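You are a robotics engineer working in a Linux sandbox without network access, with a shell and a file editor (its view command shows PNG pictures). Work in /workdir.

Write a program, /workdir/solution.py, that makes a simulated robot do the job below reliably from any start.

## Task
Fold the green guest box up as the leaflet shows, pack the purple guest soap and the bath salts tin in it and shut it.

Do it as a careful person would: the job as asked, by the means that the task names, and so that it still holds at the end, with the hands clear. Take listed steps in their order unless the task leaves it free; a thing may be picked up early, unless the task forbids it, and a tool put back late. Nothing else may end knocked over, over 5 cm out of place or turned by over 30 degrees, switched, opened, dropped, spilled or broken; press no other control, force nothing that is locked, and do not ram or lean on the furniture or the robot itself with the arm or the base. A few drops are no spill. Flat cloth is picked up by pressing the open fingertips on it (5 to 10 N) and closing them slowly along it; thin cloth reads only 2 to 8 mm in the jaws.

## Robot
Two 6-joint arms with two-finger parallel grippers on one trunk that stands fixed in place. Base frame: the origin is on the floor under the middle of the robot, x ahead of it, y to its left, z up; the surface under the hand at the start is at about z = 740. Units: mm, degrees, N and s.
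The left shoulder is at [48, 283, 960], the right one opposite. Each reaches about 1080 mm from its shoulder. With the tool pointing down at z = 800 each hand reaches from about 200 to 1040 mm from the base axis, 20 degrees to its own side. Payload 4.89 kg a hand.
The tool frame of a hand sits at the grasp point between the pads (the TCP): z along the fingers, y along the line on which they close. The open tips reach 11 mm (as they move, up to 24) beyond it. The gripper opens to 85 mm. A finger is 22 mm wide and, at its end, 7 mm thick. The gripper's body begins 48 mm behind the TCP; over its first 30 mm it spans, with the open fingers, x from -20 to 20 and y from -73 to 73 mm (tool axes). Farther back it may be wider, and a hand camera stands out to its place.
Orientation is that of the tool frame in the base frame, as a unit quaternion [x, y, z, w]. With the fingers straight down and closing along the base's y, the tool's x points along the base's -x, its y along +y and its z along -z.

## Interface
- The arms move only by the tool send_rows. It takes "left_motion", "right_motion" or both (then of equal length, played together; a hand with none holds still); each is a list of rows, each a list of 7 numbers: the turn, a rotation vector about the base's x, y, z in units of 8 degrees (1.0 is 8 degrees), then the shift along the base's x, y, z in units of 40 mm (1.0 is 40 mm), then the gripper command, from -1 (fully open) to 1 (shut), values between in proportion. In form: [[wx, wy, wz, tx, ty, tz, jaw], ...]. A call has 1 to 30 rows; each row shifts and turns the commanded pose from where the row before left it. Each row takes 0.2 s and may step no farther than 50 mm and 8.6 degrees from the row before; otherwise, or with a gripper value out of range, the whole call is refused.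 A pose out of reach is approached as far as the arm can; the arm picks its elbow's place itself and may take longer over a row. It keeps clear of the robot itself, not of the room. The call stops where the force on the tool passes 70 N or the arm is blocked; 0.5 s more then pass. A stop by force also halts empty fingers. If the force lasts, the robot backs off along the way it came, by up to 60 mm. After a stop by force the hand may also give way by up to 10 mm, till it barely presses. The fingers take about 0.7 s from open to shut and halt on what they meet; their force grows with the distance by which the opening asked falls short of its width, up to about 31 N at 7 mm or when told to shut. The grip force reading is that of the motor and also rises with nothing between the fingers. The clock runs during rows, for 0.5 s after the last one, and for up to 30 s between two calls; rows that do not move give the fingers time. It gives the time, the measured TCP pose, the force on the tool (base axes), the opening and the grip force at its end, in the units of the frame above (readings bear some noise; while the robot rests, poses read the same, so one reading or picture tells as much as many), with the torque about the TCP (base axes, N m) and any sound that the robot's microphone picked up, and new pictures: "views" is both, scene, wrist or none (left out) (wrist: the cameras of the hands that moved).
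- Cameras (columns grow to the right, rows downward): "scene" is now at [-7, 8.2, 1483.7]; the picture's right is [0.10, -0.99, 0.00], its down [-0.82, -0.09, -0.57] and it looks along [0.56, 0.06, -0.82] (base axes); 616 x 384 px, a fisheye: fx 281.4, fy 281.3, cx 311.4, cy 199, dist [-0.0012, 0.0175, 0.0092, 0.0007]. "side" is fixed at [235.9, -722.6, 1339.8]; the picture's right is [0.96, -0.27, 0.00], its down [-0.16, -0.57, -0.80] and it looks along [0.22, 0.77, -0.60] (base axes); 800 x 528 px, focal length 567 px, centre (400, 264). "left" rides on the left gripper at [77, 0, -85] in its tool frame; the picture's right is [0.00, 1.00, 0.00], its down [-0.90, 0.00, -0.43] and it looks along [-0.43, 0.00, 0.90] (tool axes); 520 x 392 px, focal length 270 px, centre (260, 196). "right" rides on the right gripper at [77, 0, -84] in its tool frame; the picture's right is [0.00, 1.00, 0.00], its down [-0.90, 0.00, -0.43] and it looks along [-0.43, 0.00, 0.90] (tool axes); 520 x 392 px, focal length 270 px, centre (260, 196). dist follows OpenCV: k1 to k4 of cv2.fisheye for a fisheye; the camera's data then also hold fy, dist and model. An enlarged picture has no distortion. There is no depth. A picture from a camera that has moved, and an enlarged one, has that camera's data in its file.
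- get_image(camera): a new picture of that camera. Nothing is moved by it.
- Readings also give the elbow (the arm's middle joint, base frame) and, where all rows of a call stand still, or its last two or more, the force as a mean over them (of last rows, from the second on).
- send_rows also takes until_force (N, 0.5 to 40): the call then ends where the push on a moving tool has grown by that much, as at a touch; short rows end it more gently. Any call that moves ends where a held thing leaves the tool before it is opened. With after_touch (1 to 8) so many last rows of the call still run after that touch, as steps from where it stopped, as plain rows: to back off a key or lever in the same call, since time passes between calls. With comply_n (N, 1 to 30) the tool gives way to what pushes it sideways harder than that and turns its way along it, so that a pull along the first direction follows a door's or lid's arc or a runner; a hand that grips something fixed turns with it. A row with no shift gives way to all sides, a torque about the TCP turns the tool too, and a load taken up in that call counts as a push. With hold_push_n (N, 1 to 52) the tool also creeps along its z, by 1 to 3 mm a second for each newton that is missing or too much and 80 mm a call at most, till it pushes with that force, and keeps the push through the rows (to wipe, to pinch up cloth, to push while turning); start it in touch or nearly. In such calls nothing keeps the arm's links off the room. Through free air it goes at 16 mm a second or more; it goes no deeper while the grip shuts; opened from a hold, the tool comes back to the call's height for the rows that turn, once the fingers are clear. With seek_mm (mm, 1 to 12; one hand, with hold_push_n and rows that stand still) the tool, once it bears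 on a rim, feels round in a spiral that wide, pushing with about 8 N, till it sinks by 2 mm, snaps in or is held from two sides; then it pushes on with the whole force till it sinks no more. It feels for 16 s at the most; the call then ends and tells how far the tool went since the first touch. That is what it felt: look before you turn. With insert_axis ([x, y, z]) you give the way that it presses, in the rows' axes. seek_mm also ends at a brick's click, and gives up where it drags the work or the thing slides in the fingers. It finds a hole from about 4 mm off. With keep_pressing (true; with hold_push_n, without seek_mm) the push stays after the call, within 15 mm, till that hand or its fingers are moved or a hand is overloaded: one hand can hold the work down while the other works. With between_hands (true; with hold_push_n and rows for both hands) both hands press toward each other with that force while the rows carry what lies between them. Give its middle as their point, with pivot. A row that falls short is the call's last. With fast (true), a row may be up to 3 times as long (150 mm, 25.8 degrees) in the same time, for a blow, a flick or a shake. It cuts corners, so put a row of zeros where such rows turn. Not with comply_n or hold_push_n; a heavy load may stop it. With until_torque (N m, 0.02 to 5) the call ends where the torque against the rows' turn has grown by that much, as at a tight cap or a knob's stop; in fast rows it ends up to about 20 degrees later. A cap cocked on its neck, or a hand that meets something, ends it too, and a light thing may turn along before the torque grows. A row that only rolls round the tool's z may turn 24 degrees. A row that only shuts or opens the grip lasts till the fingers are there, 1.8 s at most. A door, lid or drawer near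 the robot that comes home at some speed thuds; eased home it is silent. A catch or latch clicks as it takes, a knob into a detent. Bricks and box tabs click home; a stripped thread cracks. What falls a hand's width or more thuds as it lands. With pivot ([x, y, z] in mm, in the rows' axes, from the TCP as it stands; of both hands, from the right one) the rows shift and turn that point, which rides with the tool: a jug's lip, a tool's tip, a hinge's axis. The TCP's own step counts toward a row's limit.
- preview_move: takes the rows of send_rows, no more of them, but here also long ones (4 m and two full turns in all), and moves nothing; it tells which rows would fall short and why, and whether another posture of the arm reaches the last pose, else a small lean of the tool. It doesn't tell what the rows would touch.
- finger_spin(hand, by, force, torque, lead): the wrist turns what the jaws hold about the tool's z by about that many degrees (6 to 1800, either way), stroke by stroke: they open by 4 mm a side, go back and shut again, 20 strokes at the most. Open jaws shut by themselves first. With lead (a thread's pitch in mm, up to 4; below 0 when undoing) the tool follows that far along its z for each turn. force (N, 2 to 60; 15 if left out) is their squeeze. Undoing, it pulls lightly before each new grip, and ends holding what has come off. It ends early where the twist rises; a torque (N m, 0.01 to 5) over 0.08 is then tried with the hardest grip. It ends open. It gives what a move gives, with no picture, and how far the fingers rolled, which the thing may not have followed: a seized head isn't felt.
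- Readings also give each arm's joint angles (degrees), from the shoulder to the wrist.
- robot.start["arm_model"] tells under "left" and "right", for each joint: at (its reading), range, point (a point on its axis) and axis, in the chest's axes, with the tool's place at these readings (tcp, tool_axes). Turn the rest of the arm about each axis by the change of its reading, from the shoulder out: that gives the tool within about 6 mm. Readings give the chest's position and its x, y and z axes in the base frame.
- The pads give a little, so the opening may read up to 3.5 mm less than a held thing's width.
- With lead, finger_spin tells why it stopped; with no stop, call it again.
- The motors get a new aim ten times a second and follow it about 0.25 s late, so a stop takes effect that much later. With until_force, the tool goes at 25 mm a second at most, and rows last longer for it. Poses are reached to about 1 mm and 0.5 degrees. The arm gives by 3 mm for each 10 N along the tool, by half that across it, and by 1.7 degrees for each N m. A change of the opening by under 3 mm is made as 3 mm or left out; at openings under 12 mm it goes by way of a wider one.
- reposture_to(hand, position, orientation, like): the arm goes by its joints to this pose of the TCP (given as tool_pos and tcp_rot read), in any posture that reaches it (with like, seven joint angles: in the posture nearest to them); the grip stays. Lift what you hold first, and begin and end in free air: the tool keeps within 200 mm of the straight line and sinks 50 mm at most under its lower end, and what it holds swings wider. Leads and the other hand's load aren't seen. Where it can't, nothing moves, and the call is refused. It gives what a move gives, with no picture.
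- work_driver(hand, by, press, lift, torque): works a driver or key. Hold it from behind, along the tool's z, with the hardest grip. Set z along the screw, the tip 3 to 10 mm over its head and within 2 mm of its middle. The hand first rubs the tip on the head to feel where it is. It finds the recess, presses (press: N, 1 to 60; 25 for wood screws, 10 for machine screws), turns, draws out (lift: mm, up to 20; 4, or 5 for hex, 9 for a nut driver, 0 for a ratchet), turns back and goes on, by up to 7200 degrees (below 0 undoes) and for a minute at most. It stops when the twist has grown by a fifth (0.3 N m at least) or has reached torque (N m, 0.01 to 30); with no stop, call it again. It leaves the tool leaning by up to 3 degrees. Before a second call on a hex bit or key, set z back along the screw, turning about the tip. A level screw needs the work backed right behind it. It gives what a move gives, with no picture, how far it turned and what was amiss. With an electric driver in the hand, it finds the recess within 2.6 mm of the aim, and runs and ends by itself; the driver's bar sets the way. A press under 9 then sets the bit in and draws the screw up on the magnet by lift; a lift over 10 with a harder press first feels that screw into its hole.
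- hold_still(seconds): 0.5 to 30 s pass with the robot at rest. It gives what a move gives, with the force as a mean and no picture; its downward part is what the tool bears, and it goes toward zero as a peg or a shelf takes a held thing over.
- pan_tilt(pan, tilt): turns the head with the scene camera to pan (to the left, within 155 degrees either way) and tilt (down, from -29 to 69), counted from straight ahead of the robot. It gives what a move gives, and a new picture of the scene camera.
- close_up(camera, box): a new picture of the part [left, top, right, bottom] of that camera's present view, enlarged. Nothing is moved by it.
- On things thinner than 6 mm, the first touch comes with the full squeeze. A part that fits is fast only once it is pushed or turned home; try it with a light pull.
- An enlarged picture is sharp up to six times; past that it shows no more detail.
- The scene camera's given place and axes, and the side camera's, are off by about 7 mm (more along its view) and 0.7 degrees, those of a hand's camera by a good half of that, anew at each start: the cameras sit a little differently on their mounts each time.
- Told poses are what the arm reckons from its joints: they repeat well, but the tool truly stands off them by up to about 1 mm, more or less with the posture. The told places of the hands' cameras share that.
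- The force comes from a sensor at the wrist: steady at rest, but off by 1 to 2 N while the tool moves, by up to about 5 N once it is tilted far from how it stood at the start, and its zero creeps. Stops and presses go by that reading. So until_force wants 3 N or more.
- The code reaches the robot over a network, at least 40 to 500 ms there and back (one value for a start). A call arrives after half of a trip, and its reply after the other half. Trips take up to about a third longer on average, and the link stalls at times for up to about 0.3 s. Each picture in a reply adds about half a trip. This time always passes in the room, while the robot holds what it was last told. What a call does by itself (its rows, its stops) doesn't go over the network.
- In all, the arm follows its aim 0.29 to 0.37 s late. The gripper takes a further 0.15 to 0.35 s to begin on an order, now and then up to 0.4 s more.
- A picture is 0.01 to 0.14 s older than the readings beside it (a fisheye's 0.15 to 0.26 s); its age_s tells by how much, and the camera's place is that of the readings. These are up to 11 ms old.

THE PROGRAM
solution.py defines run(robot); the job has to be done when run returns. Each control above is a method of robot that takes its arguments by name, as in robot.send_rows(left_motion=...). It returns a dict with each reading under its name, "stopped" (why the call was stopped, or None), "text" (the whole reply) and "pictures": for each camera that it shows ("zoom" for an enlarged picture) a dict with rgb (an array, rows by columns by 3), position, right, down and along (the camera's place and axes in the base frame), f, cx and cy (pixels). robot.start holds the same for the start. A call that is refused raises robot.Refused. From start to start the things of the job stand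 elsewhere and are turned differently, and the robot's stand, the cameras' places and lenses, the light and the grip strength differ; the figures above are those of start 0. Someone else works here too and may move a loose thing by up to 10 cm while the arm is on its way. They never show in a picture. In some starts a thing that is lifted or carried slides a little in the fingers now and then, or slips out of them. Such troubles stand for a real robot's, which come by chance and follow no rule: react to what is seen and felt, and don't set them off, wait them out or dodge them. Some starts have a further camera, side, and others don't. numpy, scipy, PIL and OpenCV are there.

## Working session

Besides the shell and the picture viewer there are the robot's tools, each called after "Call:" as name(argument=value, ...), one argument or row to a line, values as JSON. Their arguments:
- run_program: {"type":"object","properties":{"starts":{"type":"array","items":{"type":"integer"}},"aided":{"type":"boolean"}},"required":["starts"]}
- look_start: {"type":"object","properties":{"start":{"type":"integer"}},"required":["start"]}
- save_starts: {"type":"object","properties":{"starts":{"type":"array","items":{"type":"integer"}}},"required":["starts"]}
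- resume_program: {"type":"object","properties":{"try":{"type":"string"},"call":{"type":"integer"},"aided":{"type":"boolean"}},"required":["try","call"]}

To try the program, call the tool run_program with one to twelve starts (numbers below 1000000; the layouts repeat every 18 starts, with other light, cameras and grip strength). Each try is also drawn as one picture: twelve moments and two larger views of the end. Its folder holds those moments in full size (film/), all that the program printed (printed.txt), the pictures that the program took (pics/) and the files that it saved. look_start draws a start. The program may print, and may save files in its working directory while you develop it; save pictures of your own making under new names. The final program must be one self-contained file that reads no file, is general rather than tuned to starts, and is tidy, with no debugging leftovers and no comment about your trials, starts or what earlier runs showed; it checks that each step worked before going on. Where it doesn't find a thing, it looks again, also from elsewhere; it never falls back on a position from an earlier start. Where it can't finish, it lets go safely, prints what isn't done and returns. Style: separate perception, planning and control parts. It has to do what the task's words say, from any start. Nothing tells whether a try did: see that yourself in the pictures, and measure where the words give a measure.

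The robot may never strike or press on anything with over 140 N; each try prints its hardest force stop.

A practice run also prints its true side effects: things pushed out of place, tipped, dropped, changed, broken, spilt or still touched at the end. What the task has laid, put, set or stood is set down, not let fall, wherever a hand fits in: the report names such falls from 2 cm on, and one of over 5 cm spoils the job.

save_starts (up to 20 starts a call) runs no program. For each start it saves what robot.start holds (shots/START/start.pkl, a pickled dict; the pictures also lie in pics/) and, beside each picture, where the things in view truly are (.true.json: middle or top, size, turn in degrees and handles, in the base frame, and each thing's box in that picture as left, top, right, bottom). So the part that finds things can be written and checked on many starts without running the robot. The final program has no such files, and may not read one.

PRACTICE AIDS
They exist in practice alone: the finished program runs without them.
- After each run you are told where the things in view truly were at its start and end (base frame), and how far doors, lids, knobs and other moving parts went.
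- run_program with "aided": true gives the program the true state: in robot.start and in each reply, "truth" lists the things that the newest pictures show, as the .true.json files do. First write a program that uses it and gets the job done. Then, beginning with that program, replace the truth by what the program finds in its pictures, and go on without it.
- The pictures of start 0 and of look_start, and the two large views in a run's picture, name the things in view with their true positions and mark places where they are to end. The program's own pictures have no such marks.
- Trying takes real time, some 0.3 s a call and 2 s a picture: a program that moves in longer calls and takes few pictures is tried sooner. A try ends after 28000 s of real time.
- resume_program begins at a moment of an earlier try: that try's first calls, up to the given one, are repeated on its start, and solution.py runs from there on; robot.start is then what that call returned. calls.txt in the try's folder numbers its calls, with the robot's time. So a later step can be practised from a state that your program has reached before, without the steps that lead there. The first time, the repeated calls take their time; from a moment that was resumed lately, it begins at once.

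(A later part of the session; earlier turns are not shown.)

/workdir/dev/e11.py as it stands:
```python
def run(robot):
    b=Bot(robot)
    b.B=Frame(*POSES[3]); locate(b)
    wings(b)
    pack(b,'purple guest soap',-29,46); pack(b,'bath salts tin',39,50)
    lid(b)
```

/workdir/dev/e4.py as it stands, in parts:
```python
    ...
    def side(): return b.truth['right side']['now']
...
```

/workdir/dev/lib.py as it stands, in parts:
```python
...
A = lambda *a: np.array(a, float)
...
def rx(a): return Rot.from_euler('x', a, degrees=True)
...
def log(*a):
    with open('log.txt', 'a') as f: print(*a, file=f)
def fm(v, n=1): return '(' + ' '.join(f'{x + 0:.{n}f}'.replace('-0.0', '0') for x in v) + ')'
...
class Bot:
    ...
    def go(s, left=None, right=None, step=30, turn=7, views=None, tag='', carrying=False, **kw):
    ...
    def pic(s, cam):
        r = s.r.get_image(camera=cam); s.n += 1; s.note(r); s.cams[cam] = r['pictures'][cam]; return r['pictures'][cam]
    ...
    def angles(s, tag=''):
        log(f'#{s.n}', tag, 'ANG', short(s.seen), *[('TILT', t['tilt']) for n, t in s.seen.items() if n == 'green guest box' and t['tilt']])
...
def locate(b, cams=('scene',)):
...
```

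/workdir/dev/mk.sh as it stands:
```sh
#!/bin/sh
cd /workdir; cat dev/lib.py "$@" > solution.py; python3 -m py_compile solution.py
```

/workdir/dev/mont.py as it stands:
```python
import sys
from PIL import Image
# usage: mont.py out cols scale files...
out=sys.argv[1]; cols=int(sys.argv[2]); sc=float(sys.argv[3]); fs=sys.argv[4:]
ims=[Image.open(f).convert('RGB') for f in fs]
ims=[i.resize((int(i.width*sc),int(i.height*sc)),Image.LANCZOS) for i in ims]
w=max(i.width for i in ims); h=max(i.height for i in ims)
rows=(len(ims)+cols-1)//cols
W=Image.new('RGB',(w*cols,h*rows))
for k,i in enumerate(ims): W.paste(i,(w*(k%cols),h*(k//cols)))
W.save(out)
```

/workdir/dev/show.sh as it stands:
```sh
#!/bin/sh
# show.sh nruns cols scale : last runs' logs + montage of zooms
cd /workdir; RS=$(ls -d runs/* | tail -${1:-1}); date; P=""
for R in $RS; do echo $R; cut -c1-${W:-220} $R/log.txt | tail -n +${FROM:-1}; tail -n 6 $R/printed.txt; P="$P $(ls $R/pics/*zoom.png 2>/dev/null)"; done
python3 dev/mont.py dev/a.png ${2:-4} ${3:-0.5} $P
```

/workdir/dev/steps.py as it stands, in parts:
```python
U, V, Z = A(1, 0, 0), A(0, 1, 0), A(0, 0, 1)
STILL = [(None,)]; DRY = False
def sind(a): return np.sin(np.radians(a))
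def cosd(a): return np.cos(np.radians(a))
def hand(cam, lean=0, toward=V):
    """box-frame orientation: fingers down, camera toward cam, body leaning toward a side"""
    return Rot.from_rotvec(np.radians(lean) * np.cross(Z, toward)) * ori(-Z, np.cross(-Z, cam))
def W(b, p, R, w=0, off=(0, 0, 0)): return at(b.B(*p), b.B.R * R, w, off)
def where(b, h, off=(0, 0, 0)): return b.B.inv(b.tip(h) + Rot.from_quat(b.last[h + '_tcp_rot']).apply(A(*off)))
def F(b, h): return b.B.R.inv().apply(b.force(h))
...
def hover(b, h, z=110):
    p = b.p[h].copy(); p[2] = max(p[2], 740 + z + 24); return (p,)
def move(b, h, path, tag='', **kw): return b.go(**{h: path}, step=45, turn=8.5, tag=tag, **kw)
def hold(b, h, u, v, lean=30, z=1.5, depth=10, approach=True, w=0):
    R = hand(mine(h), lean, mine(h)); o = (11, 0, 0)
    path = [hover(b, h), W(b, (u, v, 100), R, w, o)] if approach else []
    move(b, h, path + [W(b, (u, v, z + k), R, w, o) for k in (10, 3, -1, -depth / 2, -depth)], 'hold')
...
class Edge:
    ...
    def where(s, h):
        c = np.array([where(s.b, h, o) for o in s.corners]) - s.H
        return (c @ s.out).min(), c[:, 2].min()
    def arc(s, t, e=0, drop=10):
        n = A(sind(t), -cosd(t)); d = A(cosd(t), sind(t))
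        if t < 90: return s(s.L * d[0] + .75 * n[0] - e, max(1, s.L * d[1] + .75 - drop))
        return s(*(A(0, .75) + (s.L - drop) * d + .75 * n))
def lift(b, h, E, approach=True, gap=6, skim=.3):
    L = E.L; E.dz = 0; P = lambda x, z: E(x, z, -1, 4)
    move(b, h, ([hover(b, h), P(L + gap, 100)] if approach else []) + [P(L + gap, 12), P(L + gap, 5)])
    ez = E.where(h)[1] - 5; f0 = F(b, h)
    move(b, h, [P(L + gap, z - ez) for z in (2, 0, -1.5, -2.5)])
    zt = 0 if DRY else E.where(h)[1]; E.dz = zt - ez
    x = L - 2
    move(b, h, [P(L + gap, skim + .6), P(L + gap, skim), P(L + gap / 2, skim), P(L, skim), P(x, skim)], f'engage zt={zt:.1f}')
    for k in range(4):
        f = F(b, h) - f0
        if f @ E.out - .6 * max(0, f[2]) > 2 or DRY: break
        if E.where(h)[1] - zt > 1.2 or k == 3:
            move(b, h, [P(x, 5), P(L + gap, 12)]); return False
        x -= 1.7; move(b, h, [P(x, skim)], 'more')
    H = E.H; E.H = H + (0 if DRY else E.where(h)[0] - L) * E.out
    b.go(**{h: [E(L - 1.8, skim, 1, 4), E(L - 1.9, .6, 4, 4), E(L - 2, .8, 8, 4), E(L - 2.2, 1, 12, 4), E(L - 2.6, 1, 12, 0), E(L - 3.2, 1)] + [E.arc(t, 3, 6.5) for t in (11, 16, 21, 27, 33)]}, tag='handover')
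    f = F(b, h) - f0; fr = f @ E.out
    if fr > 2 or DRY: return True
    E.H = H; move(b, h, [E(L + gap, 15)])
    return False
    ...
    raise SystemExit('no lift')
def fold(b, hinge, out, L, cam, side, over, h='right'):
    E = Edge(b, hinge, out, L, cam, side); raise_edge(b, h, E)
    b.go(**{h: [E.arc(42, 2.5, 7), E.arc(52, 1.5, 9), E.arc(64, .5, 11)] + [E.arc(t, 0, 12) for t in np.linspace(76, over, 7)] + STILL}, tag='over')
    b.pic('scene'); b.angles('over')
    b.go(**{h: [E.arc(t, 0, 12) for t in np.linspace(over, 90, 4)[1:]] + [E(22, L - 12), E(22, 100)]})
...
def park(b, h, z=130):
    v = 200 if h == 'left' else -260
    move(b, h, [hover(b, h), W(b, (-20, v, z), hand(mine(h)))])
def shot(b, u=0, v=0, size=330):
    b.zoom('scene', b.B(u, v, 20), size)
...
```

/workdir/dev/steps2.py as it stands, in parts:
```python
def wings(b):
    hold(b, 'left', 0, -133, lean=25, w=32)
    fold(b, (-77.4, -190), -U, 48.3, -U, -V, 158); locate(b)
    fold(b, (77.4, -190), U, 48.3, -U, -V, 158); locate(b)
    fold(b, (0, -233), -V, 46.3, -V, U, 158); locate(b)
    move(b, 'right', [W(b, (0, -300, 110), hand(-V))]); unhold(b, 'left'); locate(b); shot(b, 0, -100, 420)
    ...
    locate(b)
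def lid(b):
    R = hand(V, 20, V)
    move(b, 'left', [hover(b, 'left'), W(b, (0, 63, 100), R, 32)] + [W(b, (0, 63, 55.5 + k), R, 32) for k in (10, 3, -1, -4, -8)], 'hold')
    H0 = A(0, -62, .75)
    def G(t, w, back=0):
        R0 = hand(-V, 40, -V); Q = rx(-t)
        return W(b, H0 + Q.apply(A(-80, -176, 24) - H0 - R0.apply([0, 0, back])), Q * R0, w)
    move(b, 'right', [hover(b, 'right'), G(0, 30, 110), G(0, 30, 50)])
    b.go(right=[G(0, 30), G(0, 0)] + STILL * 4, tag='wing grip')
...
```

View /workdir/dev/a.png

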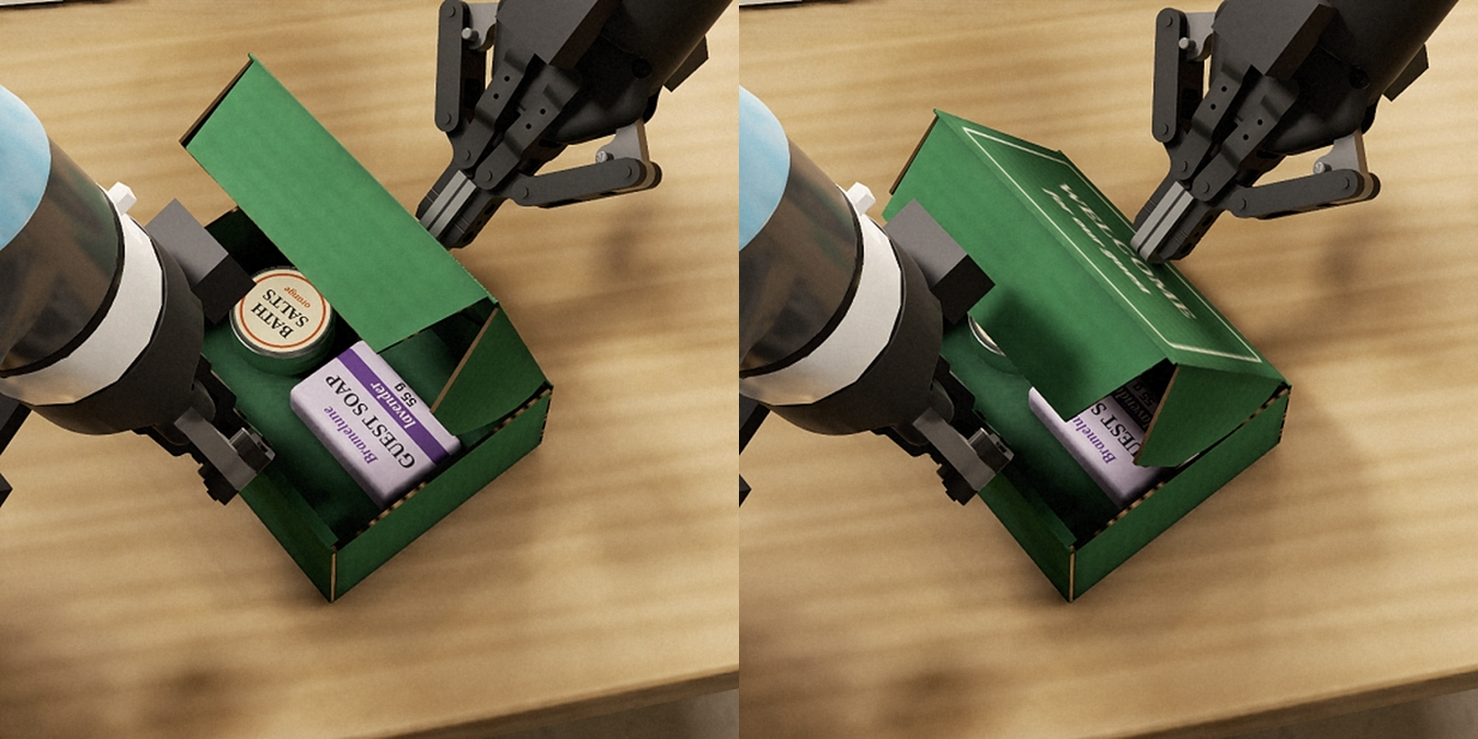

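```bash
cd /workdir; for r in 010_start0 010_start11 010_start3 014_start0 014_start11 014_start3; do echo $r; grep -E "ANG|LOC" runs/$r/log.txt | cut -c1-130 | head -14; done; grep -o "turns from 90[^;]*" runs/014_start3/printed.txt | head; python3 dev/rect.py
```

```text
010_start0
#7 LOC moved [ 0.8 -0.6] -0.1 {} tilt 0
#12 LOC moved [1.6 0.1] 0.1 {} tilt 0
#18 over ANG {'right back ear': -74.4, 'right side': 164.3, 'right front ear': -74.1} [([443.0, -80.0, 741.0], 179.0, 0)]
#20 LOC moved [1.4 0.1] 0.1 {'right side': 84.3, 'right back ear': -35.5, 'right front ear': -35.1} tilt 0
#29 over ANG {'left back ear': -74.4, 'left side': 163.7, 'right side': 84.2, 'left front ear': -72.8, 'right front ear': -34.9, '
#32 LOC moved [-0.4 -0.1] 0.0 {'right side': 84.2, 'right front ear': -34.9, 'left side': 84.2, 'left front ear': -34.5, 'right ba
#40 over ANG {'right side': 95.0, 'right front ear': -20.5, 'left side': 84.2, 'right back ear': -29.4, 'left back ear': -34.5, 'l
#44 over ANG {'left front ear': 160.6, 'left side': 86.7, 'right side': 83.7, 'left back ear': -31.3, 'right back ear': -29.5, 'ri
#49 LOC moved [-3.8 -5.3] 0.7 {'right front ear': -20.9, 'left front ear': 84.4, 'right back ear': -29.5} tilt 0
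#55 over ANG {'right side': 93.3, 'right back ear': -13.4, 'left front ear': 84.3, 'left side': 84.0, 'right front ear': -24.0, 'l
#59 over ANG {'left side': 83.9, 'left back ear': -26.8, 'left front ear': 84.2, 'front wall': 0.5, 'right side': 84.0, 'right fro
#64 LOC moved [-12.   5.] -0.0 {'front wall': 0.5, 'right front ear': -23.6, 'left front ear': 84.2, 'right back ear': -13.6} tilt
010_start11
#7 LOC moved [1.3 0.1] 0.1 {'right side': 0.7} tilt 0
#13 over ANG {'right back ear': -74.1, 'right side': 164.1, 'right front ear': -74.2} [([432.0, -30.0, 741.0], 154.0, 0)]
#15 LOC moved [1.4 0.1] 0.2 {'right side': 84.6, 'right back ear': -35.8, 'right front ear': -35.4} tilt 0
#23 LOC moved [-0.6 -0.3] 0.1 {'right side': 84.6, 'right front ear': -35.4, 'right back ear': -35.8} tilt 0
#29 over ANG {'left back ear': -73.5, 'left side': 163.7, 'right side': 84.6, 'left front ear': -73.2, 'right front ear': -35.4, '
#32 LOC moved [0.1 0.1] 0.0 {'right side': 84.6, 'right front ear': -35.4, 'left side': 84.2, 'left front ear': -34.9, 'right back
#40 over ANG {'right side': 96.7, 'right front ear': -20.3, 'left side': 84.2, 'right back ear': -30.2, 'left back ear': -34.9, 'l
#44 over ANG {'left front ear': 4.6, 'left side': 90.7, 'left back ear': -32.1, 'right side': 84.8, 'wall top': 1.2, 'right back e
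#49 LOC moved [-29.1 -32. ] 6.2 {'inner wall': 1.2, 'right lid wing': 0.5, 'left front ear': 4.5, 'right back ear': -31.2, 'left b
#55 over ANG {'right side': 85.4, 'right back ear': -21.4, 'left side': 84.1, 'right front ear': -21.3, 'left front ear': 4.4, 'le
#59 over ANG {'left side': 94.4, 'left back ear': -17.1, 'right side': 84.7, 'left front ear': 4.3, 'right front ear': -21.3, 'rig
#64 LOC moved [0.1 4.5] -2.1 {'inner wall': 1.1, 'right front ear': -21.3, 'right lid wing': 0.5, 'left front ear': 4.2, 'right ba
010_start3
#7 LOC moved [ 0.1 -0.1] -0.0 {} tilt 0
#12 LOC moved [ 1.2 -0.4] -0.1 {} tilt 0
#17 LOC moved [ 0.2 -0. ] -0.0 {} tilt 0
014_start0
#11 LOC moved (0.5 0.0) -0.0 
#21 LOC moved (0 0.1) 0.0 
#31 LOC moved (0.1 0.1) -0.0 
#41 LOC moved (0.1 0.1) 0.1 
#51 LOC moved (0.1 0.1) 0.0 
014_start11
#7 over ANG RBE=-12 RFE=-12 RS=144
#9 LOC moved (0.7 0.2) 0.2 RS=74
#18 over ANG LBE=-13 LFE=-13 LS=145 RS=74
#20 LOC moved (-0.1 -0.1) -0.1 LS=74 RS=74
#23 over ANG LS=74 RBE=160 RS=89
#27 over ANG LBE=159 LS=92 RBE=85 RS=71
#33 LOC moved (-0.1 -0.1) -0.0 RBE=85
#38 over ANG LBE=85 LS=73 RBE=85 RFE=162 RS=92
#42 over ANG LBE=85 LFE=159 LS=90 RBE=85 RFE=86 RS=72
#45 LOC moved (0 0.3) 0.0 LBE=85 LFE=84 LS=71 RBE=85 RFE=86 RS=72
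#56 LOC moved (0.0 0) 0.0 LBE=85 LFE=84 LS=71 RBE=85 RFE=86 RS=72
#66 LOC moved (0.1 0.0) 0.1 LBE=85 LFE=84 LS=71 RBE=85 RFE=86 RS=72
#76 LOC moved (0.0 0.0) 0.0 LBE=85 LFE=84 LS=71 RBE=85 RFE=86 RS=72
#86 LOC moved (0.1 0.1) 0.1 LBE=85 LFE=84 LS=71 RBE=85 RFE=86 RS=72
014_start3
#8 over ANG RBE=-14 RFE=-14 RS=145
#10 LOC moved (1.4 -0.1) 0.3 RS=76
#19 over ANG LBE=-11 LFE=-11 LS=144 RS=76
#21 LOC moved (-0.9 -0.3) -0.3 LS=74 RS=76
#24 over ANG LS=74 RBE=158 RS=88
#29 over ANG LBE=158 LS=92 RBE=85 RS=72
#34 LOC moved (-0.2 0.1) -0.1 LBE=88 RBE=85
#39 over ANG LBE=88 LS=72 RBE=85 RFE=159 RS=88
#43 over ANG LBE=88 LFE=158 LS=92 RBE=85 RFE=84 RS=73
#46 LOC moved (0.4 -0.1) 0.1 LBE=88 LFE=84 LS=72 RBE=85 RFE=84 RS=73
#53 lifted ANG IW=23 LBE=88 LFE=84 LS=72 RBE=85 RFE=84 RS=73
#56 45/52 ANG IW=23 LBE=88 LFE=84 LS=72 RBE=85 RFE=84 RS=73 WT=1
#58 90/60 ANG IW=23 LBE=88 LFE=84 LS=72 RBE=85 RFE=84 RS=73 WT=1
#61 90/105 ANG IW=23 LBE=88 LFE=84 LS=72 RBE=85 RFE=84 RS=73 WT=1
1 [(-64.7, 52.9), (-64.7, 55.6), (-62.9, 56.8), (-30.0, 56.5), (-27.9, 54.7), (-28.2, 52.9), (-29.7, 51.8), (-62.9, 51.8)]
1 [(-65.9, -268.2), (-32.4, 168.8), (-59.4, 168.5), (-62.9, 166.8), (-73.8, 166.8), (-75.0, 165.9), (-78.2, 113.8), (-78.8, 112.1), (-81.5, 110.0), (-82.1, 105.6), (-82.6, 71.2), (-81.5, 58.2), (-82.9, 56.8), (-84.7, 59.1), (-83.8, 70.6), (-84.7, 114.1), (-121.8, 114.4), (-123.5, 112.6), (-132.1, 95.3), (-132.1, 58.8), (-133.8, 55.6), (-134.4, 44.4), (-135.0, -58.8), (-133.2, -62.1), (-133.8, -97.9), (-124.1, -117.1), (-86.5, -117.9), (-85.6, -116.5), (-85.3, -62.6), (-83.5, -60.9), (-81.8, -64.4), (-82.4, -111.8), (-81.8, -115.0), (-79.4, -117.4), (-79.4, -119.7), (-80.6, -121.2), (-87.9, -122.6), (-97.4, -128.5), (-107.1, -138.8), (-116.5, -152.9), (-125.6, -171.5), (-125.6, -206.5), (-124.4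, -208.2), (-81.8, -225.6), (-80.0, -227.6), (-79.7, -230.0), (-75.3, -232.1), (-67.6, -264.4)]
2 [(-64.7, 48.8), (-63.5, 50.6), (-59.7, 51.2), (-33.5, 51.2), (-29.1, 50.6), (-28.2, 48.2), (-30.0, 46.8), (-62.6, 46.8)]
2 [(-128.5, 95.9), (-131.5, 89.4), (-131.8, 52.9), (-133.5, 50.3), (-134.4, -61.5), (-132.9, -66.2), (-133.2, -101.8), (-123.8, -121.2), (-86.2, -121.8), (-85.0, -120.3), (-84.7, -111.8), (-85.0, -69.7), (-84.7, -66.2), (-83.2, -65.3), (-81.8, -67.4), (-82.1, -117.9), (-79.1, -121.5), (-80.0, -125.0), (-87.6, -126.5), (-97.4, -132.6), (-105.9, -141.8), (-116.2, -157.4), (-125.0, -175.3), (-125.0, -210.0), (-123.2, -212.1), (-82.1, -228.5), (-80.0, -230.3), (-79.1, -233.5), (-76.2, -234.1), (-75.0, -235.3), (-64.4, -277.6), (-63.2, -279.4), (-34.4, -280.0), (-32.4, -278.5), (-32.1, -270.0), (-80.9, 95.9), (-81.8, 83.8), (-81.2, 53.2), (-82.4, 51.2), (-84.4, 52.4), (-84.7, 95.6)]
```

```bash
cd /workdir
python3 - <<'E'
s=open('dev/steps.py').read()
old=s[s.index("    b.go(**{h: [E(L - 1.8, skim"):s.index("    f = F(b, h) - f0; fr =")]
new='''    path = [E(L - 1.8, skim, 1, 4), E(L - 1.9, .6, 4, 4), E(L - 2, .8, 8, 4), E(L - 2.2, 1, 12, 4), E(L - 2.6, 1, 12, 0), E(L - 3.2, 1)] + [E.arc(t, 3, 6.5) for t in (11, 16, 21, 27, 33)]
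    if DIAG:
        for p in path[:8]:
            b.go(**{h: [p]}, tag='diag'); b.pic('scene'); log('   ', [round(t['now'], 1) for n, t in b.seen.items() if n == DIAG[0]], fm(E.where(h)))
        path = path[8:]; DIAG.pop()
    b.go(**{h: path}, tag='handover')
'''
s=s.replace(old,new).replace("DRY = False","DRY = False; DIAG = []")
s=s.replace("def fold(b, hinge, out, L, cam, side, over, h='right'):","def fold(b, hinge, out, L, cam, side, over, h='right', wait=1):").replace("np.linspace(76, over, 7)] + STILL}","np.linspace(76, over, 7)] + STILL * wait}")
open('dev/steps.py','w').write(s)
s=open('dev/steps2.py').read()
s=s.replace("-V, 158); locate(b)\n    fold(b, (77.4","-V, 182); locate(b)\n    fold(b, (77.4").replace("U, 48.3, -U, -V, 158)","U, 48.3, -U, -V, 182, wait=15)").replace("-V, U, 158)","-V, U, 182)")
s=s[:s.index('def lid(b):')]+'''def lid(b, uh=46, ur=-48):
    R = hand(V, 22, V)
    move(b, 'left', [hover(b, 'left'), W(b, (uh, 66, 100), R, 32)] + [W(b, (uh, 66, 54.2 + k), R, 32) for k in (10, 3, -1, -4, -8)], 'hold')
    H0 = A(0, -62, .75)
    def G(t, w, back=0):
        R0 = hand(-V, 40, -V); Q = rx(-t)
        return W(b, H0 + Q.apply(A(-80, -176, 24) - H0 - R0.apply([0, 0, back])), Q * R0, w)
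    move(b, 'right', [hover(b, 'right'), G(0, 30, 110), G(0, 30, 50)])
    b.go(right=[G(0, 30), G(0, 0)] + STILL * 4, tag='wing grip')
    b.go(right=[G(t, 0) for t in range(6, 73, 6)] + [G(t, 0) for t in range(66, 29, -6)], tag='raise', carrying=True)
    b.go(right=[G(30, 30)] + STILL * 3 + [G(30, 30, 90)], tag='let go')
    locate(b)
    def K(p, lean, w=85, back=0):
        """rear finger's tip at p"""
        R = hand(-U, lean, -V)
        return W(b, A(ur, *p) + w / 2 * A(0, cosd(lean), sind(lean)) + back * A(0, -sind(lean), cosd(lean)), R, w)
    C = lambda t, r: A(-62, .75) + r * A(-cosd(t), sind(t)) - .75 * A(sind(t), cosd(t))
    p = C(26, 171) - 24 * A(cosd(35), sind(35)) + 24 * A(sind(35), -cosd(35))
    move(b, 'right', [K(p, 35, back=120), K(p, 35, back=60)])
    b.go(right=[K(p, 35)], tag='straddle'); locate(b); shot(b, 0, -100, 420)
    b.go(right=[K(C(20, 158), 37), K(C(30, 154), 40), K(C(40, 150), 42), K(C(50, 144), 42), K(C(60, 137), 42), K(C(70, 130), 42), K(C(80, 123), 41), K(C(90, 117), 40)] + STILL, tag='upright')
    locate(b)
    def Ld(psi, l, lean, w):
        return K(A(-61, 54.85) + l * A(cosd(psi), sind(psi)) + .75 * A(-sind(psi), cosd(psi)), lean, w)
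    for path in ([Ld(83, 63, 38, 85), Ld(76, 63, 35, 85), Ld(69, 63, 32, 80)], [Ld(63, 64, 29, 72), Ld(58, 64, 27, 62), Ld(54, 64, 24, 51)] + STILL, [Ld(48, 64, 18, 51), Ld(42, 64, 12, 51)],
                 [Ld(36, 64, 6, 51), Ld(30, 64, 0, 51), Ld(24, 64, 0, 51), Ld(19, 64, 0, 52)]):
        b.go(right=path + STILL, tag='over'); locate(b); shot(b, 0, -20, 300)
    b.go(right=[Ld(17, 66, 0, 70)] + STILL * 2 + [Ld(14, 70, 0, 68)], tag='open'); locate(b)
    p = b.p['left']
    move(b, 'left', [(p + 6 * Z, None, 36), (p + 16 * Z,), W(b, (uh, 110, 90), R, 36)]); park(b, 'left')
    b.go(right=[Ld(10, 78, 0, 60), Ld(6, 86, 0, 52), Ld(3, 94, 0, 44), Ld(1, 98, 0, 40)] + STILL, tag='down'); locate(b); shot(b, 0, 0, 300)
    p = b.p['right']
    for z in (3, 7, 11, 15):
        r = b.go(right=[(p - z * Z,)] + STILL, tag=f'press {z}'); b.pic('scene'); b.angles()
        if 'click' in r['text']: break
    b.go(right=[(p, None, 44)] + [(p + k * Z,) for k in (5, 10, 20, 40, 80)]); park(b, 'right'); locate(b); shot(b, 0, 0, 300)
'''
open('dev/steps2.py','w').write(s)
s=open('dev/e11.py').read()
s=s.replace("    wings(b)","    DIAG.extend(['right lid wing']*2); wings(b)")
open('dev/e11.py','w').write(s)
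E
./dev/mk.sh dev/steps.py dev/steps2.py dev/e11.py; python3 dev/dry.py 3 7; grep -n "^#7[0-9]\|^#8" /tmp/dry/log.txt | cut -c1-60 | head -20
```

```text
3 t=146 joint 9 #4 right j2; arms 9 #99 link/link; leaflet 14 #28 right f-1; table 41 #75 right cam;
7 t=147 joint 2 #12 right j2; arms 9 #99 link/link; leaflet 110 #28 right link2; table 41 #75 right cam;
6:#8 diag t15 R(-136.0 -190.0 2.0) e(0.0 0.0 0) F(0 0 0) w24
56:#70 carry t96 L(39.0 -6.0 9.8) e(0 0 0.0) F(0 0 0) w46.0 
57:#71 release t98 L(39.0 -6.0 101.6) e(0 0 0.0) F(0 0 0) w5
58:#72 LOC moved (0.0 0.0) 0.0 
59:#73 hold t103 L(46.0 66.0 46.2) e(0.0 0 0.0) F(0 0 0) w32
60:#75 wing grip t108 R(-80.0 -176.0 24.0) e(0.0 0.0 0) F(0 
61:#76 raise t112 R(-80.0 -149.1 77.9) e(0.0 0.0 0) F(0 0 0)
62:#77 let go t115 R(-80.0 -164.7 166.5) e(0.0 0.0 0) F(0 0 
63:#78 LOC moved (0.0 0.0) 0.0 
64:#80 straddle t119 R(-48.0 -187.1 66.0) e(0.0 0.0 0) F(0 0
65:#81 LOC moved (0.0 0.0) 0.0 
66:#83 upright t122 R(-48.0 -30.2 145.1) e(0.0 0.0 0) F(0 0 
67:#84 LOC moved (0.0 0.0) 0.0 
68:#85 over t124 R(-48.0 -5.2 135.1) e(0.0 0.0 0) F(0 0 0) w
69:#86 LOC moved (0.0 0.0) 0.0 
70:#88 over t126 R(-48.0 -0.7 117.4) e(0.0 0.0 0) F(0 0 0) w
71:#89 LOC moved (0.0 0.0) 0.0 
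```

Call:
resume_program(
  try="021_start3",
  call=95,
  aided=true,
)

```text
start 3: the program ran to its end; ended at 348 s after 117 calls; force stops 0; side effects: none; picture: runs/023_start3/film.png
truly, at the start (base frame, mm): green guest box middle [394.0, -115.0, 741.0], turned -153.0 degrees; purple guest soap middle [441.0, 224.0, 754.0], turned 47.0 degrees; green guest box inside top [394.0, -117.0, 742.0], turned -153.0 degrees; bath salts tin middle [374.0, 293.0, 754.0], turned 36.0 degrees; guest box leaflet middle [745.0, -129.0, 873.0], turned -95.0 degrees; red soap tray middle [407.0, 258.0, 745.0], turned 44.0 degrees; green guest box left lid wing middle [561.0, -230.0, 741.0], turned to 0.0 degrees (shut 90.0, open 0.0); green guest box left back ear middle [530.0, -146.0, 741.0], turned to 0.0 degrees (shut 90.0, open 0.0); green guest box left front ear middle [450.0, 13.0, 741.0], turned to -0.0 degrees (shut 90.0, open 0.0); green guest box lid middle [473.0, -271.0, 741.0], turned to -0.0 degrees (shut 90.0, open 0.0); green guest box lid flap middle [509.0, -344.0, 741.0], turned to -0.0 degrees (shut 90.0, open 0.0); green guest box left side middle [490.0, -67.0, 741.0], turned to -0.0 degrees (shut 90.0, open 0.0); green guest box back wall middle [434.0, -195.0, 741.0], turned to -0.0 degrees (shut 90.0, open 0.0); green guest box inner wall middle [327.0, 16.0, 741.0], turned to -0.0 degrees (shut 90.0, open 0.0); green guest box right lid wing middle [387.0, -318.0, 741.0], turned to 0.0 degrees (shut 90.0, open 0.0); green guest box wall top middle [340.0, -10.0, 741.0], turned to -0.0 degrees (shut 90.0, open 0.0)
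truly, at the end (base frame, mm): green guest box middle [390.0, -110.0, 741.0], turned -155.0 degrees; purple guest soap middle [364.0, -128.0, 751.0], turned 25.0 degrees; bath salts tin middle [427.0, -98.0, 752.0], turned 34.0 degrees; green guest box lid flap middle [375.0, -78.0, 850.0], turned to 92.8 degrees (shut 90.0, open 0.0); green guest box wall top middle [364.0, -56.0, 795.0], turned to 87.5 degrees (shut 90.0, open 0.0); green guest box front wall middle [363.0, -54.0, 768.0], turned to 89.5 degrees (shut 90.0, open 0.0); green guest box right front ear middle [317.0, -78.0, 768.0], turned to 89.6 degrees (shut 90.0, open 0.0); green guest box inner wall middle [366.0, -58.0, 769.0], turned to 91.7 degrees (shut 90.0, open 0.0); green guest box right lid wing middle [323.0, -150.0, 818.0], turned to 89.7 degrees (shut 90.0, open 0.0); green guest box lid middle [400.0, -131.0, 832.0], turned to 57.3 degrees (shut 90.0, open 0.0); green guest box back wall middle [418.0, -169.0, 768.0], turned to 83.4 degrees (shut 90.0, open 0.0); green guest box right back ear middle [368.0, -187.0, 768.0], turned to 89.3 degrees (shut 90.0, open 0.0); green guest box right side middle [317.0, -145.0, 768.0], turned to 89.5 degrees (shut 90.0, open 0.0); green guest box left lid wing middle [461.0, -85.0, 818.0], turned to 98.7 degrees (shut 90.0, open 0.0); green guest box left back ear middle [462.0, -142.0, 767.0], turned to 89.5 degrees (shut 90.0, open 0.0); green guest box left side middle [463.0, -76.0, 768.0], turned to 91.1 degrees (shut 90.0, open 0.0)
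truly, parts that move: green guest box left lid wing turns from 90 (shut) to 0 (open) degrees: 0 at the start, 0 to 172 on the way, 98.7 at the end; green guest box left back ear turns from 90 (shut) to 0 (open) degrees: 0 at the start, 0 to 93.2 on the way, 89.5 at the end; green guest box left front ear turns from 90 (shut) to 0 (open) degrees: -0 at the start, -0 to -0 on the way, -0 at the end; green guest box lid turns from 90 (shut) to 0 (open) degrees: -0 at the start, -0.2 to 93.5 on the way, 57.3 at the end; green guest box lid flap turns from 90 (shut) to 0 (open) degrees: -0 at the start, -0 to 172 on the way, 92.8 at the end; green guest box left side turns from 90 (shut) to 0 (open) degrees: -0 at the start, -0 to 91.4 on the way, 91.1 at the end; green guest box back wall turns from 90 (shut) to 0 (open) degrees: -0 at the start, -0.1 to 90.6 on the way, 83.4 at the end; green guest box inner wall turns from 90 (shut) to 0 (open) degrees: -0 at the start, -0 to 91.7 on the way, 91.7 at the end
```

```bash
cd /workdir; W=200 dev/show.sh 1 4 0.55 | sed 's/FW=90 //; s/IW=9[12] //; s/WT=88//; s/[LR][FB]E=[89][0-9] //g'
```

```text
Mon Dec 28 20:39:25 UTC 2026
runs/023_start3
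#1 LOC moved (-0.9 -0.1) 0.9 LS=91 RS=91 
#2 hold t179 L(0.4 -143.1 6.5) e(0.4 0.0 10.1) F(1 2 21) w33.7 
#5 engage zt=0.1 t187 R(-137.0 -189.7 0.7) e(-1.1 0.2 0.9) F(-1 0 0) w24.0 
#6 more t188 R(-136.9 -189.8 0.7) e(-2.6 0.2 0.9) F(-8 -0 5) w24.0 
#7 diag t189 R(-137.0 -189.7 0.6) e(-1.9 0.3 0.8) F(-3 -1 0) w23.5 
    [0.7] (48.4 0.1)
#9 diag t190 R(-136.9 -189.6 1.6) e(-1.9 0.4 0.7) F(-4 1 -0) w24.0 
    [2.9] (48.3 0.2)
#11 diag t192 R(-136.5 -189.7 2.6) e(-1.5 0.4 0.3) F(-3 1 0) w24.0 
    [5.3] (47.9 0.1)
#13 diag t193 R(-136.4 -189.8 4.0) e(-1.6 0.2 0.3) F(-3 1 -1) w24.0 
    [8.0] (47.7 0.2)
#15 diag t195 R(-135.4 -190.1 4.2) e(-2.0 -0.2 0.5) F(-5 -0 -0) w23.5 
    [7.9] (47.8 0.3)
#17 diag t196 R(-136.5 -191.0 4.2) e(-2.4 -1.0 0.5) F(-7 -2 -0) w24.4 
    [8.0] (47.7 0.4)
#19 diag t198 R(-136.2 -190.7 6.1) e(-2.7 -0.7 -0.1) F(-6 -3 -0) w24.9 
    [10.4] (47.4 2.4)
#21 diag t199 R(-135.2 -190.7 10.6) e(-2.6 -0.6 0.3) F(-6 -3 -1) w24.4 
    [16.3] (46.4 6.8)
#23 handover t201 R(-129.1 -190.7 24.3) e(-2.2 -0.7 1.0) F(-7 -2 2) w24.4 
#24 over t204 R(-53.9 -192.7 8.4) e(-1.5 -2.5 5.3) F(-6 -6 14) w26.0 
#25 over ANG LS=91 RLW=172 RS=91 
#27 LOC moved (0.1 -0.3) -0.0 LS=91 RLW=92 RS=91 
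#30 engage zt=0.1 t214 R(136.1 -190.6 1.0) e(0.3 -0.6 0.6) F(1 0 1) w24.0 
#31 more t215 R(135.8 -190.3 1.7) e(1.5 -0.3 1.3) F(7 -1 0) w23.5 
#32 diag t216 R(135.6 -190.7 1.4) e(1.4 -0.5 1.0) F(7 0 -0) w24.0 
    [92.1] (48.1 1.0)
#34 diag t218 R(135.7 -190.5 2.5) e(1.5 -0.4 0.9) F(6 -0 0) w23.5 
    [92.1] (48.2 1.1)
#36 diag t219 R(135.2 -190.6 3.8) e(1.2 -0.6 0.8) F(6 0 -0) w23.5 
    [92.1] (47.7 1.1)
#38 diag t220 R(134.8 -190.2 4.8) e(0.9 -0.2 0.4) F(5 0 -1) w23.5 
    [92.1] (47.2 0.9)
#40 diag t222 R(134.0 -191.0 5.4) e(1.7 -1.0 1.0) F(7 0 -0) w23.5 
    [92.1] (47.5 1.6)
#42 diag t223 R(134.8 -191.6 5.7) e(1.8 -1.5 1.3) F(9 -2 0) w24.4 
    [92.1] (47.2 1.9)
#44 diag t225 R(134.3 -191.6 7.7) e(1.8 -1.5 0.8) F(9 -3 0) w24.4 
    [92.1] (46.7 3.9)
#46 diag t226 R(133.5 -191.4 11.8) e(2.0 -1.2 0.8) F(8 -4 -0) w24.9 
    [92.1] (45.8 8.1)
#48 handover t228 R(126.9 -191.5 25.1) e(1.1 -1.4 1.2) F(5 -3 1) w24.4 
#49 over t234 R(51.8 -192.8 8.4) e(0.3 -2.5 4.8) F(1 -5 12) w25.5 
#50 over ANG LLW=172 LS=91 RLW=92 RS=91 
#52 LOC moved (-0.2 -0.3) -0.2 LLW=99 LS=91 RLW=92 RS=91 
#55 engage zt=0.0 t244 R(0.1 -291.7 1.0) e(0 -2.2 0.4) F(-1 -5 1) w24.0 
#56 handover t247 R(1.0 -284.3 23.9) e(0.9 -2.3 0.8) F(2 -6 2) w24.4 
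#57 over t250 R(2.3 -212.1 8.1) e(2.0 -0.8 4.2) F(4 -2 12) w25.3 
#58 over ANG LLW=99 LS=91 LF=172 RLW=92 RS=91 
#60 LOC moved (0.0 0.0) 0.0 LLW=99 LS=91 LF=92 RLW=92 RS=91 
#63 LOC moved (0.1 0.5) 0.0 LLW=99 LS=91 LF=92 RLW=92 RS=91 
#66 grip t265 L(200.4 279.7 11.8) e(0.1 0.5 -0.2) F(0 -0 0) w46.0 
#67 carry t269 L(-29.7 -6.0 9.4) e(-0.7 0.0 -0.1) F(0 -0 -1) w46.0 
#68 release t272 L(-29.7 -5.7 100.6) e(-0.6 0.3 0) F(-0 -0 -0) w52.4 
#69 LOC moved (0.0 0.0) 0.0 LLW=99 LS=91 LF=92 RLW=92 RS=91 
#71 grip t278 L(172.3 372.1 12.1) e(-0.6 0.9 -0.3) F(-0 -0 0) w49.5 
#72 carry t283 L(38.3 -5.1 10.0) e(-0.7 0.9 -0.4) F(0 -0 -0) w49.5 
#73 release t286 L(38.0 -4.6 100.6) e(-1.0 1.5 -1.0) F(-0 -0 -0) w56.1 
#74 LOC moved (0.0 0.0) 0.0 LLW=99 LS=91 LF=92 RLW=92 RS=91 
#75 hold t291 L(45.7 65.8 53.7) e(-0.4 0.1 7.3) F(-1 2 19) w33.2 
#77 wing grip t296 R(-79.3 -175.9 22.7) e(0.6 0 -1.3) F(0 1 -0) w2.0 
#78 raise t301 R(-79.8 -148.7 77.2) e(0.1 0.3 -0.6) F(-1 2 -0) w2.0 
#79 let go t304 R(-80.0 -164.9 166.3) e(0 -0.1 -0.2) F(-0 1 -1) w29.9 
#80 LOC moved (-0.5 -0.5) -0.4 BW=21 LLW=99 LS=91 LF=92 RLW=90 RS=90 
#82 straddle t309 R(-47.8 -187.2 65.0) e(0.2 -0.1 -1.0) F(-0 0 -0) w85.1 
#83 LOC moved (0.0 0.0) 0.0 BW=21 LLW=99 LS=91 LF=92 RLW=90 RS=90 
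#85 upright t312 R(-48.4 -30.0 144.0) e(-0.4 0.2 -1.0) F(-1 -0 -1) w85.1 
#86 LOC moved (0.0 0.0) 0.0 BW=86 LLW=99 LS=91 L=7 LF=92 RLW=90 RS=90 
#87 over t315 R(-48.4 -5.4 134.2) e(-0.4 -0.1 -1.0) F(-0 -1 -1) w80.3 
#88 LOC moved (0.0 0.0) 0.0 BW=90 LLW=99 LS=91 L=20 LF=92 RLW=90 RS=90 
#90 over t318 R(-48.5 -0.8 116.2) e(-0.5 -0.2 -0.9) F(1 0 1) w49.5 
#91 LOC moved (0.1 0.1) -0.2 BW=90 LLW=99 LS=91 L=36 LF=115 RLW=90 RS=90 
#93 over t321 R(-49.1 11.0 102.2) e(-1.0 0.4 -1.1) F(-1 -0 1) w49.5 
#94 LOC moved (0.0 0.0) 0.0 BW=90 LLW=99 LS=91 L=49 LF=114 RLW=90 RS=90 
#96 over t324 R(-48.8 25.4 75.1) e(-0.6 0.5 -1.5) F(1 0 2) w52.8 
#97 LOC moved (0.1 0) 0.0 BW=90 LLW=99 LS=91 L=72 LF=102 RLW=90 RS=90 
#99 open t327 R(-49.0 41.0 71.0) e(-1.0 0.3 -1.5) F(1 -0 1) w68.0 
#100 LOC moved (0.0 0.0) 0.0 BW=90 LLW=99 LS=91 L=77 LF=100 RLW=90 RS=90 
#103 down t332 R(-48.8 56.9 56.4) e(-0.9 0.0 -1.0) F(0 -1 1) w40.5 
#104 LOC moved (-1.3 12.6) -4.4 BW=90 LLW=99 LS=91 L=89 LF=92 RLW=90 RS=90 
#106 press 3 t336 R(-50.8 40.4 52.9) e(-0.8 -0.2 -1.4) F(-1 0 1) w39.6 
#107  ANG BW=90 LLW=99 LS=91 L=93 LF=92 RLW=90 RS=90 
#108 press 7 t337 R(-50.6 40.5 51.2) e(-0.6 0.1 0.9) F(-2 0 6) w40.0 
#109  ANG BW=90 LLW=99 LS=91 L=94 LF=92 RLW=90 RS=90 
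#110 press 11 t339 R(-50.3 39.7 50.1) e(-0.4 -0.7 3.5) F(-3 -3 15) w42.0 
#111  ANG BW=90 LLW=99 LS=91 L=93 LF=93 RLW=90 RS=90 
#112 press 15 t341 R(-50.4 38.9 49.0) e(-0.4 -1.3 6.0) F(-3 -7 21) w44.9 
#113  ANG BW=91 LLW=99 LS=91 L=93 LF=94 RLW=90 RS=90 
#116 LOC moved (2.2 -5.3) 3.1 BW=83 LLW=99 LS=91 L=57 LF=93 RLW=90 RS=90 
```

View /workdir/dev/a.png

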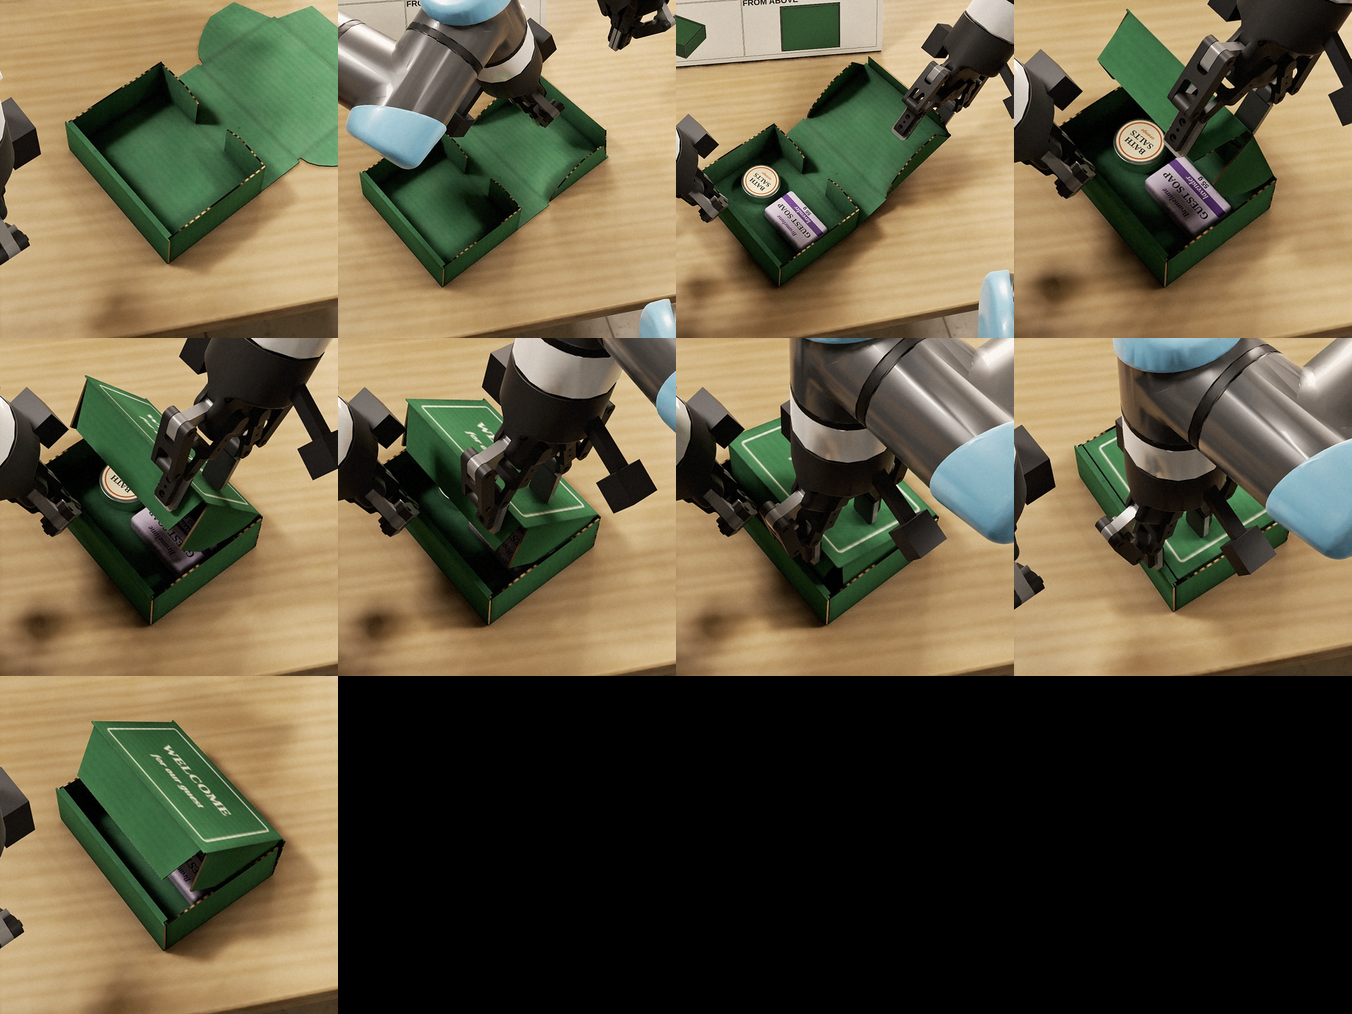

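```bash
cd /workdir
ls runs/002_start0/pics runs/003_start0/pics | grep png
```

```text
000_left.png
000_right.png
000_scene.png
000_side.png
001_left.png
001_right.png
001_scene.png
002_zoom.png
003_zoom.png
004_zoom.png
005_zoom.png
006_zoom.png
007_zoom.png
008_zoom.png
009_zoom.png
000_left.png
000_right.png
000_scene.png
000_side.png
001_left.png
001_right.png
002_right.png
```

```bash
cd /workdir; python3 dev/mont.py dev/a.png 4 0.5 runs/002_start0/pics/00[2-9]_zoom.png
```

```text
(no output)
```

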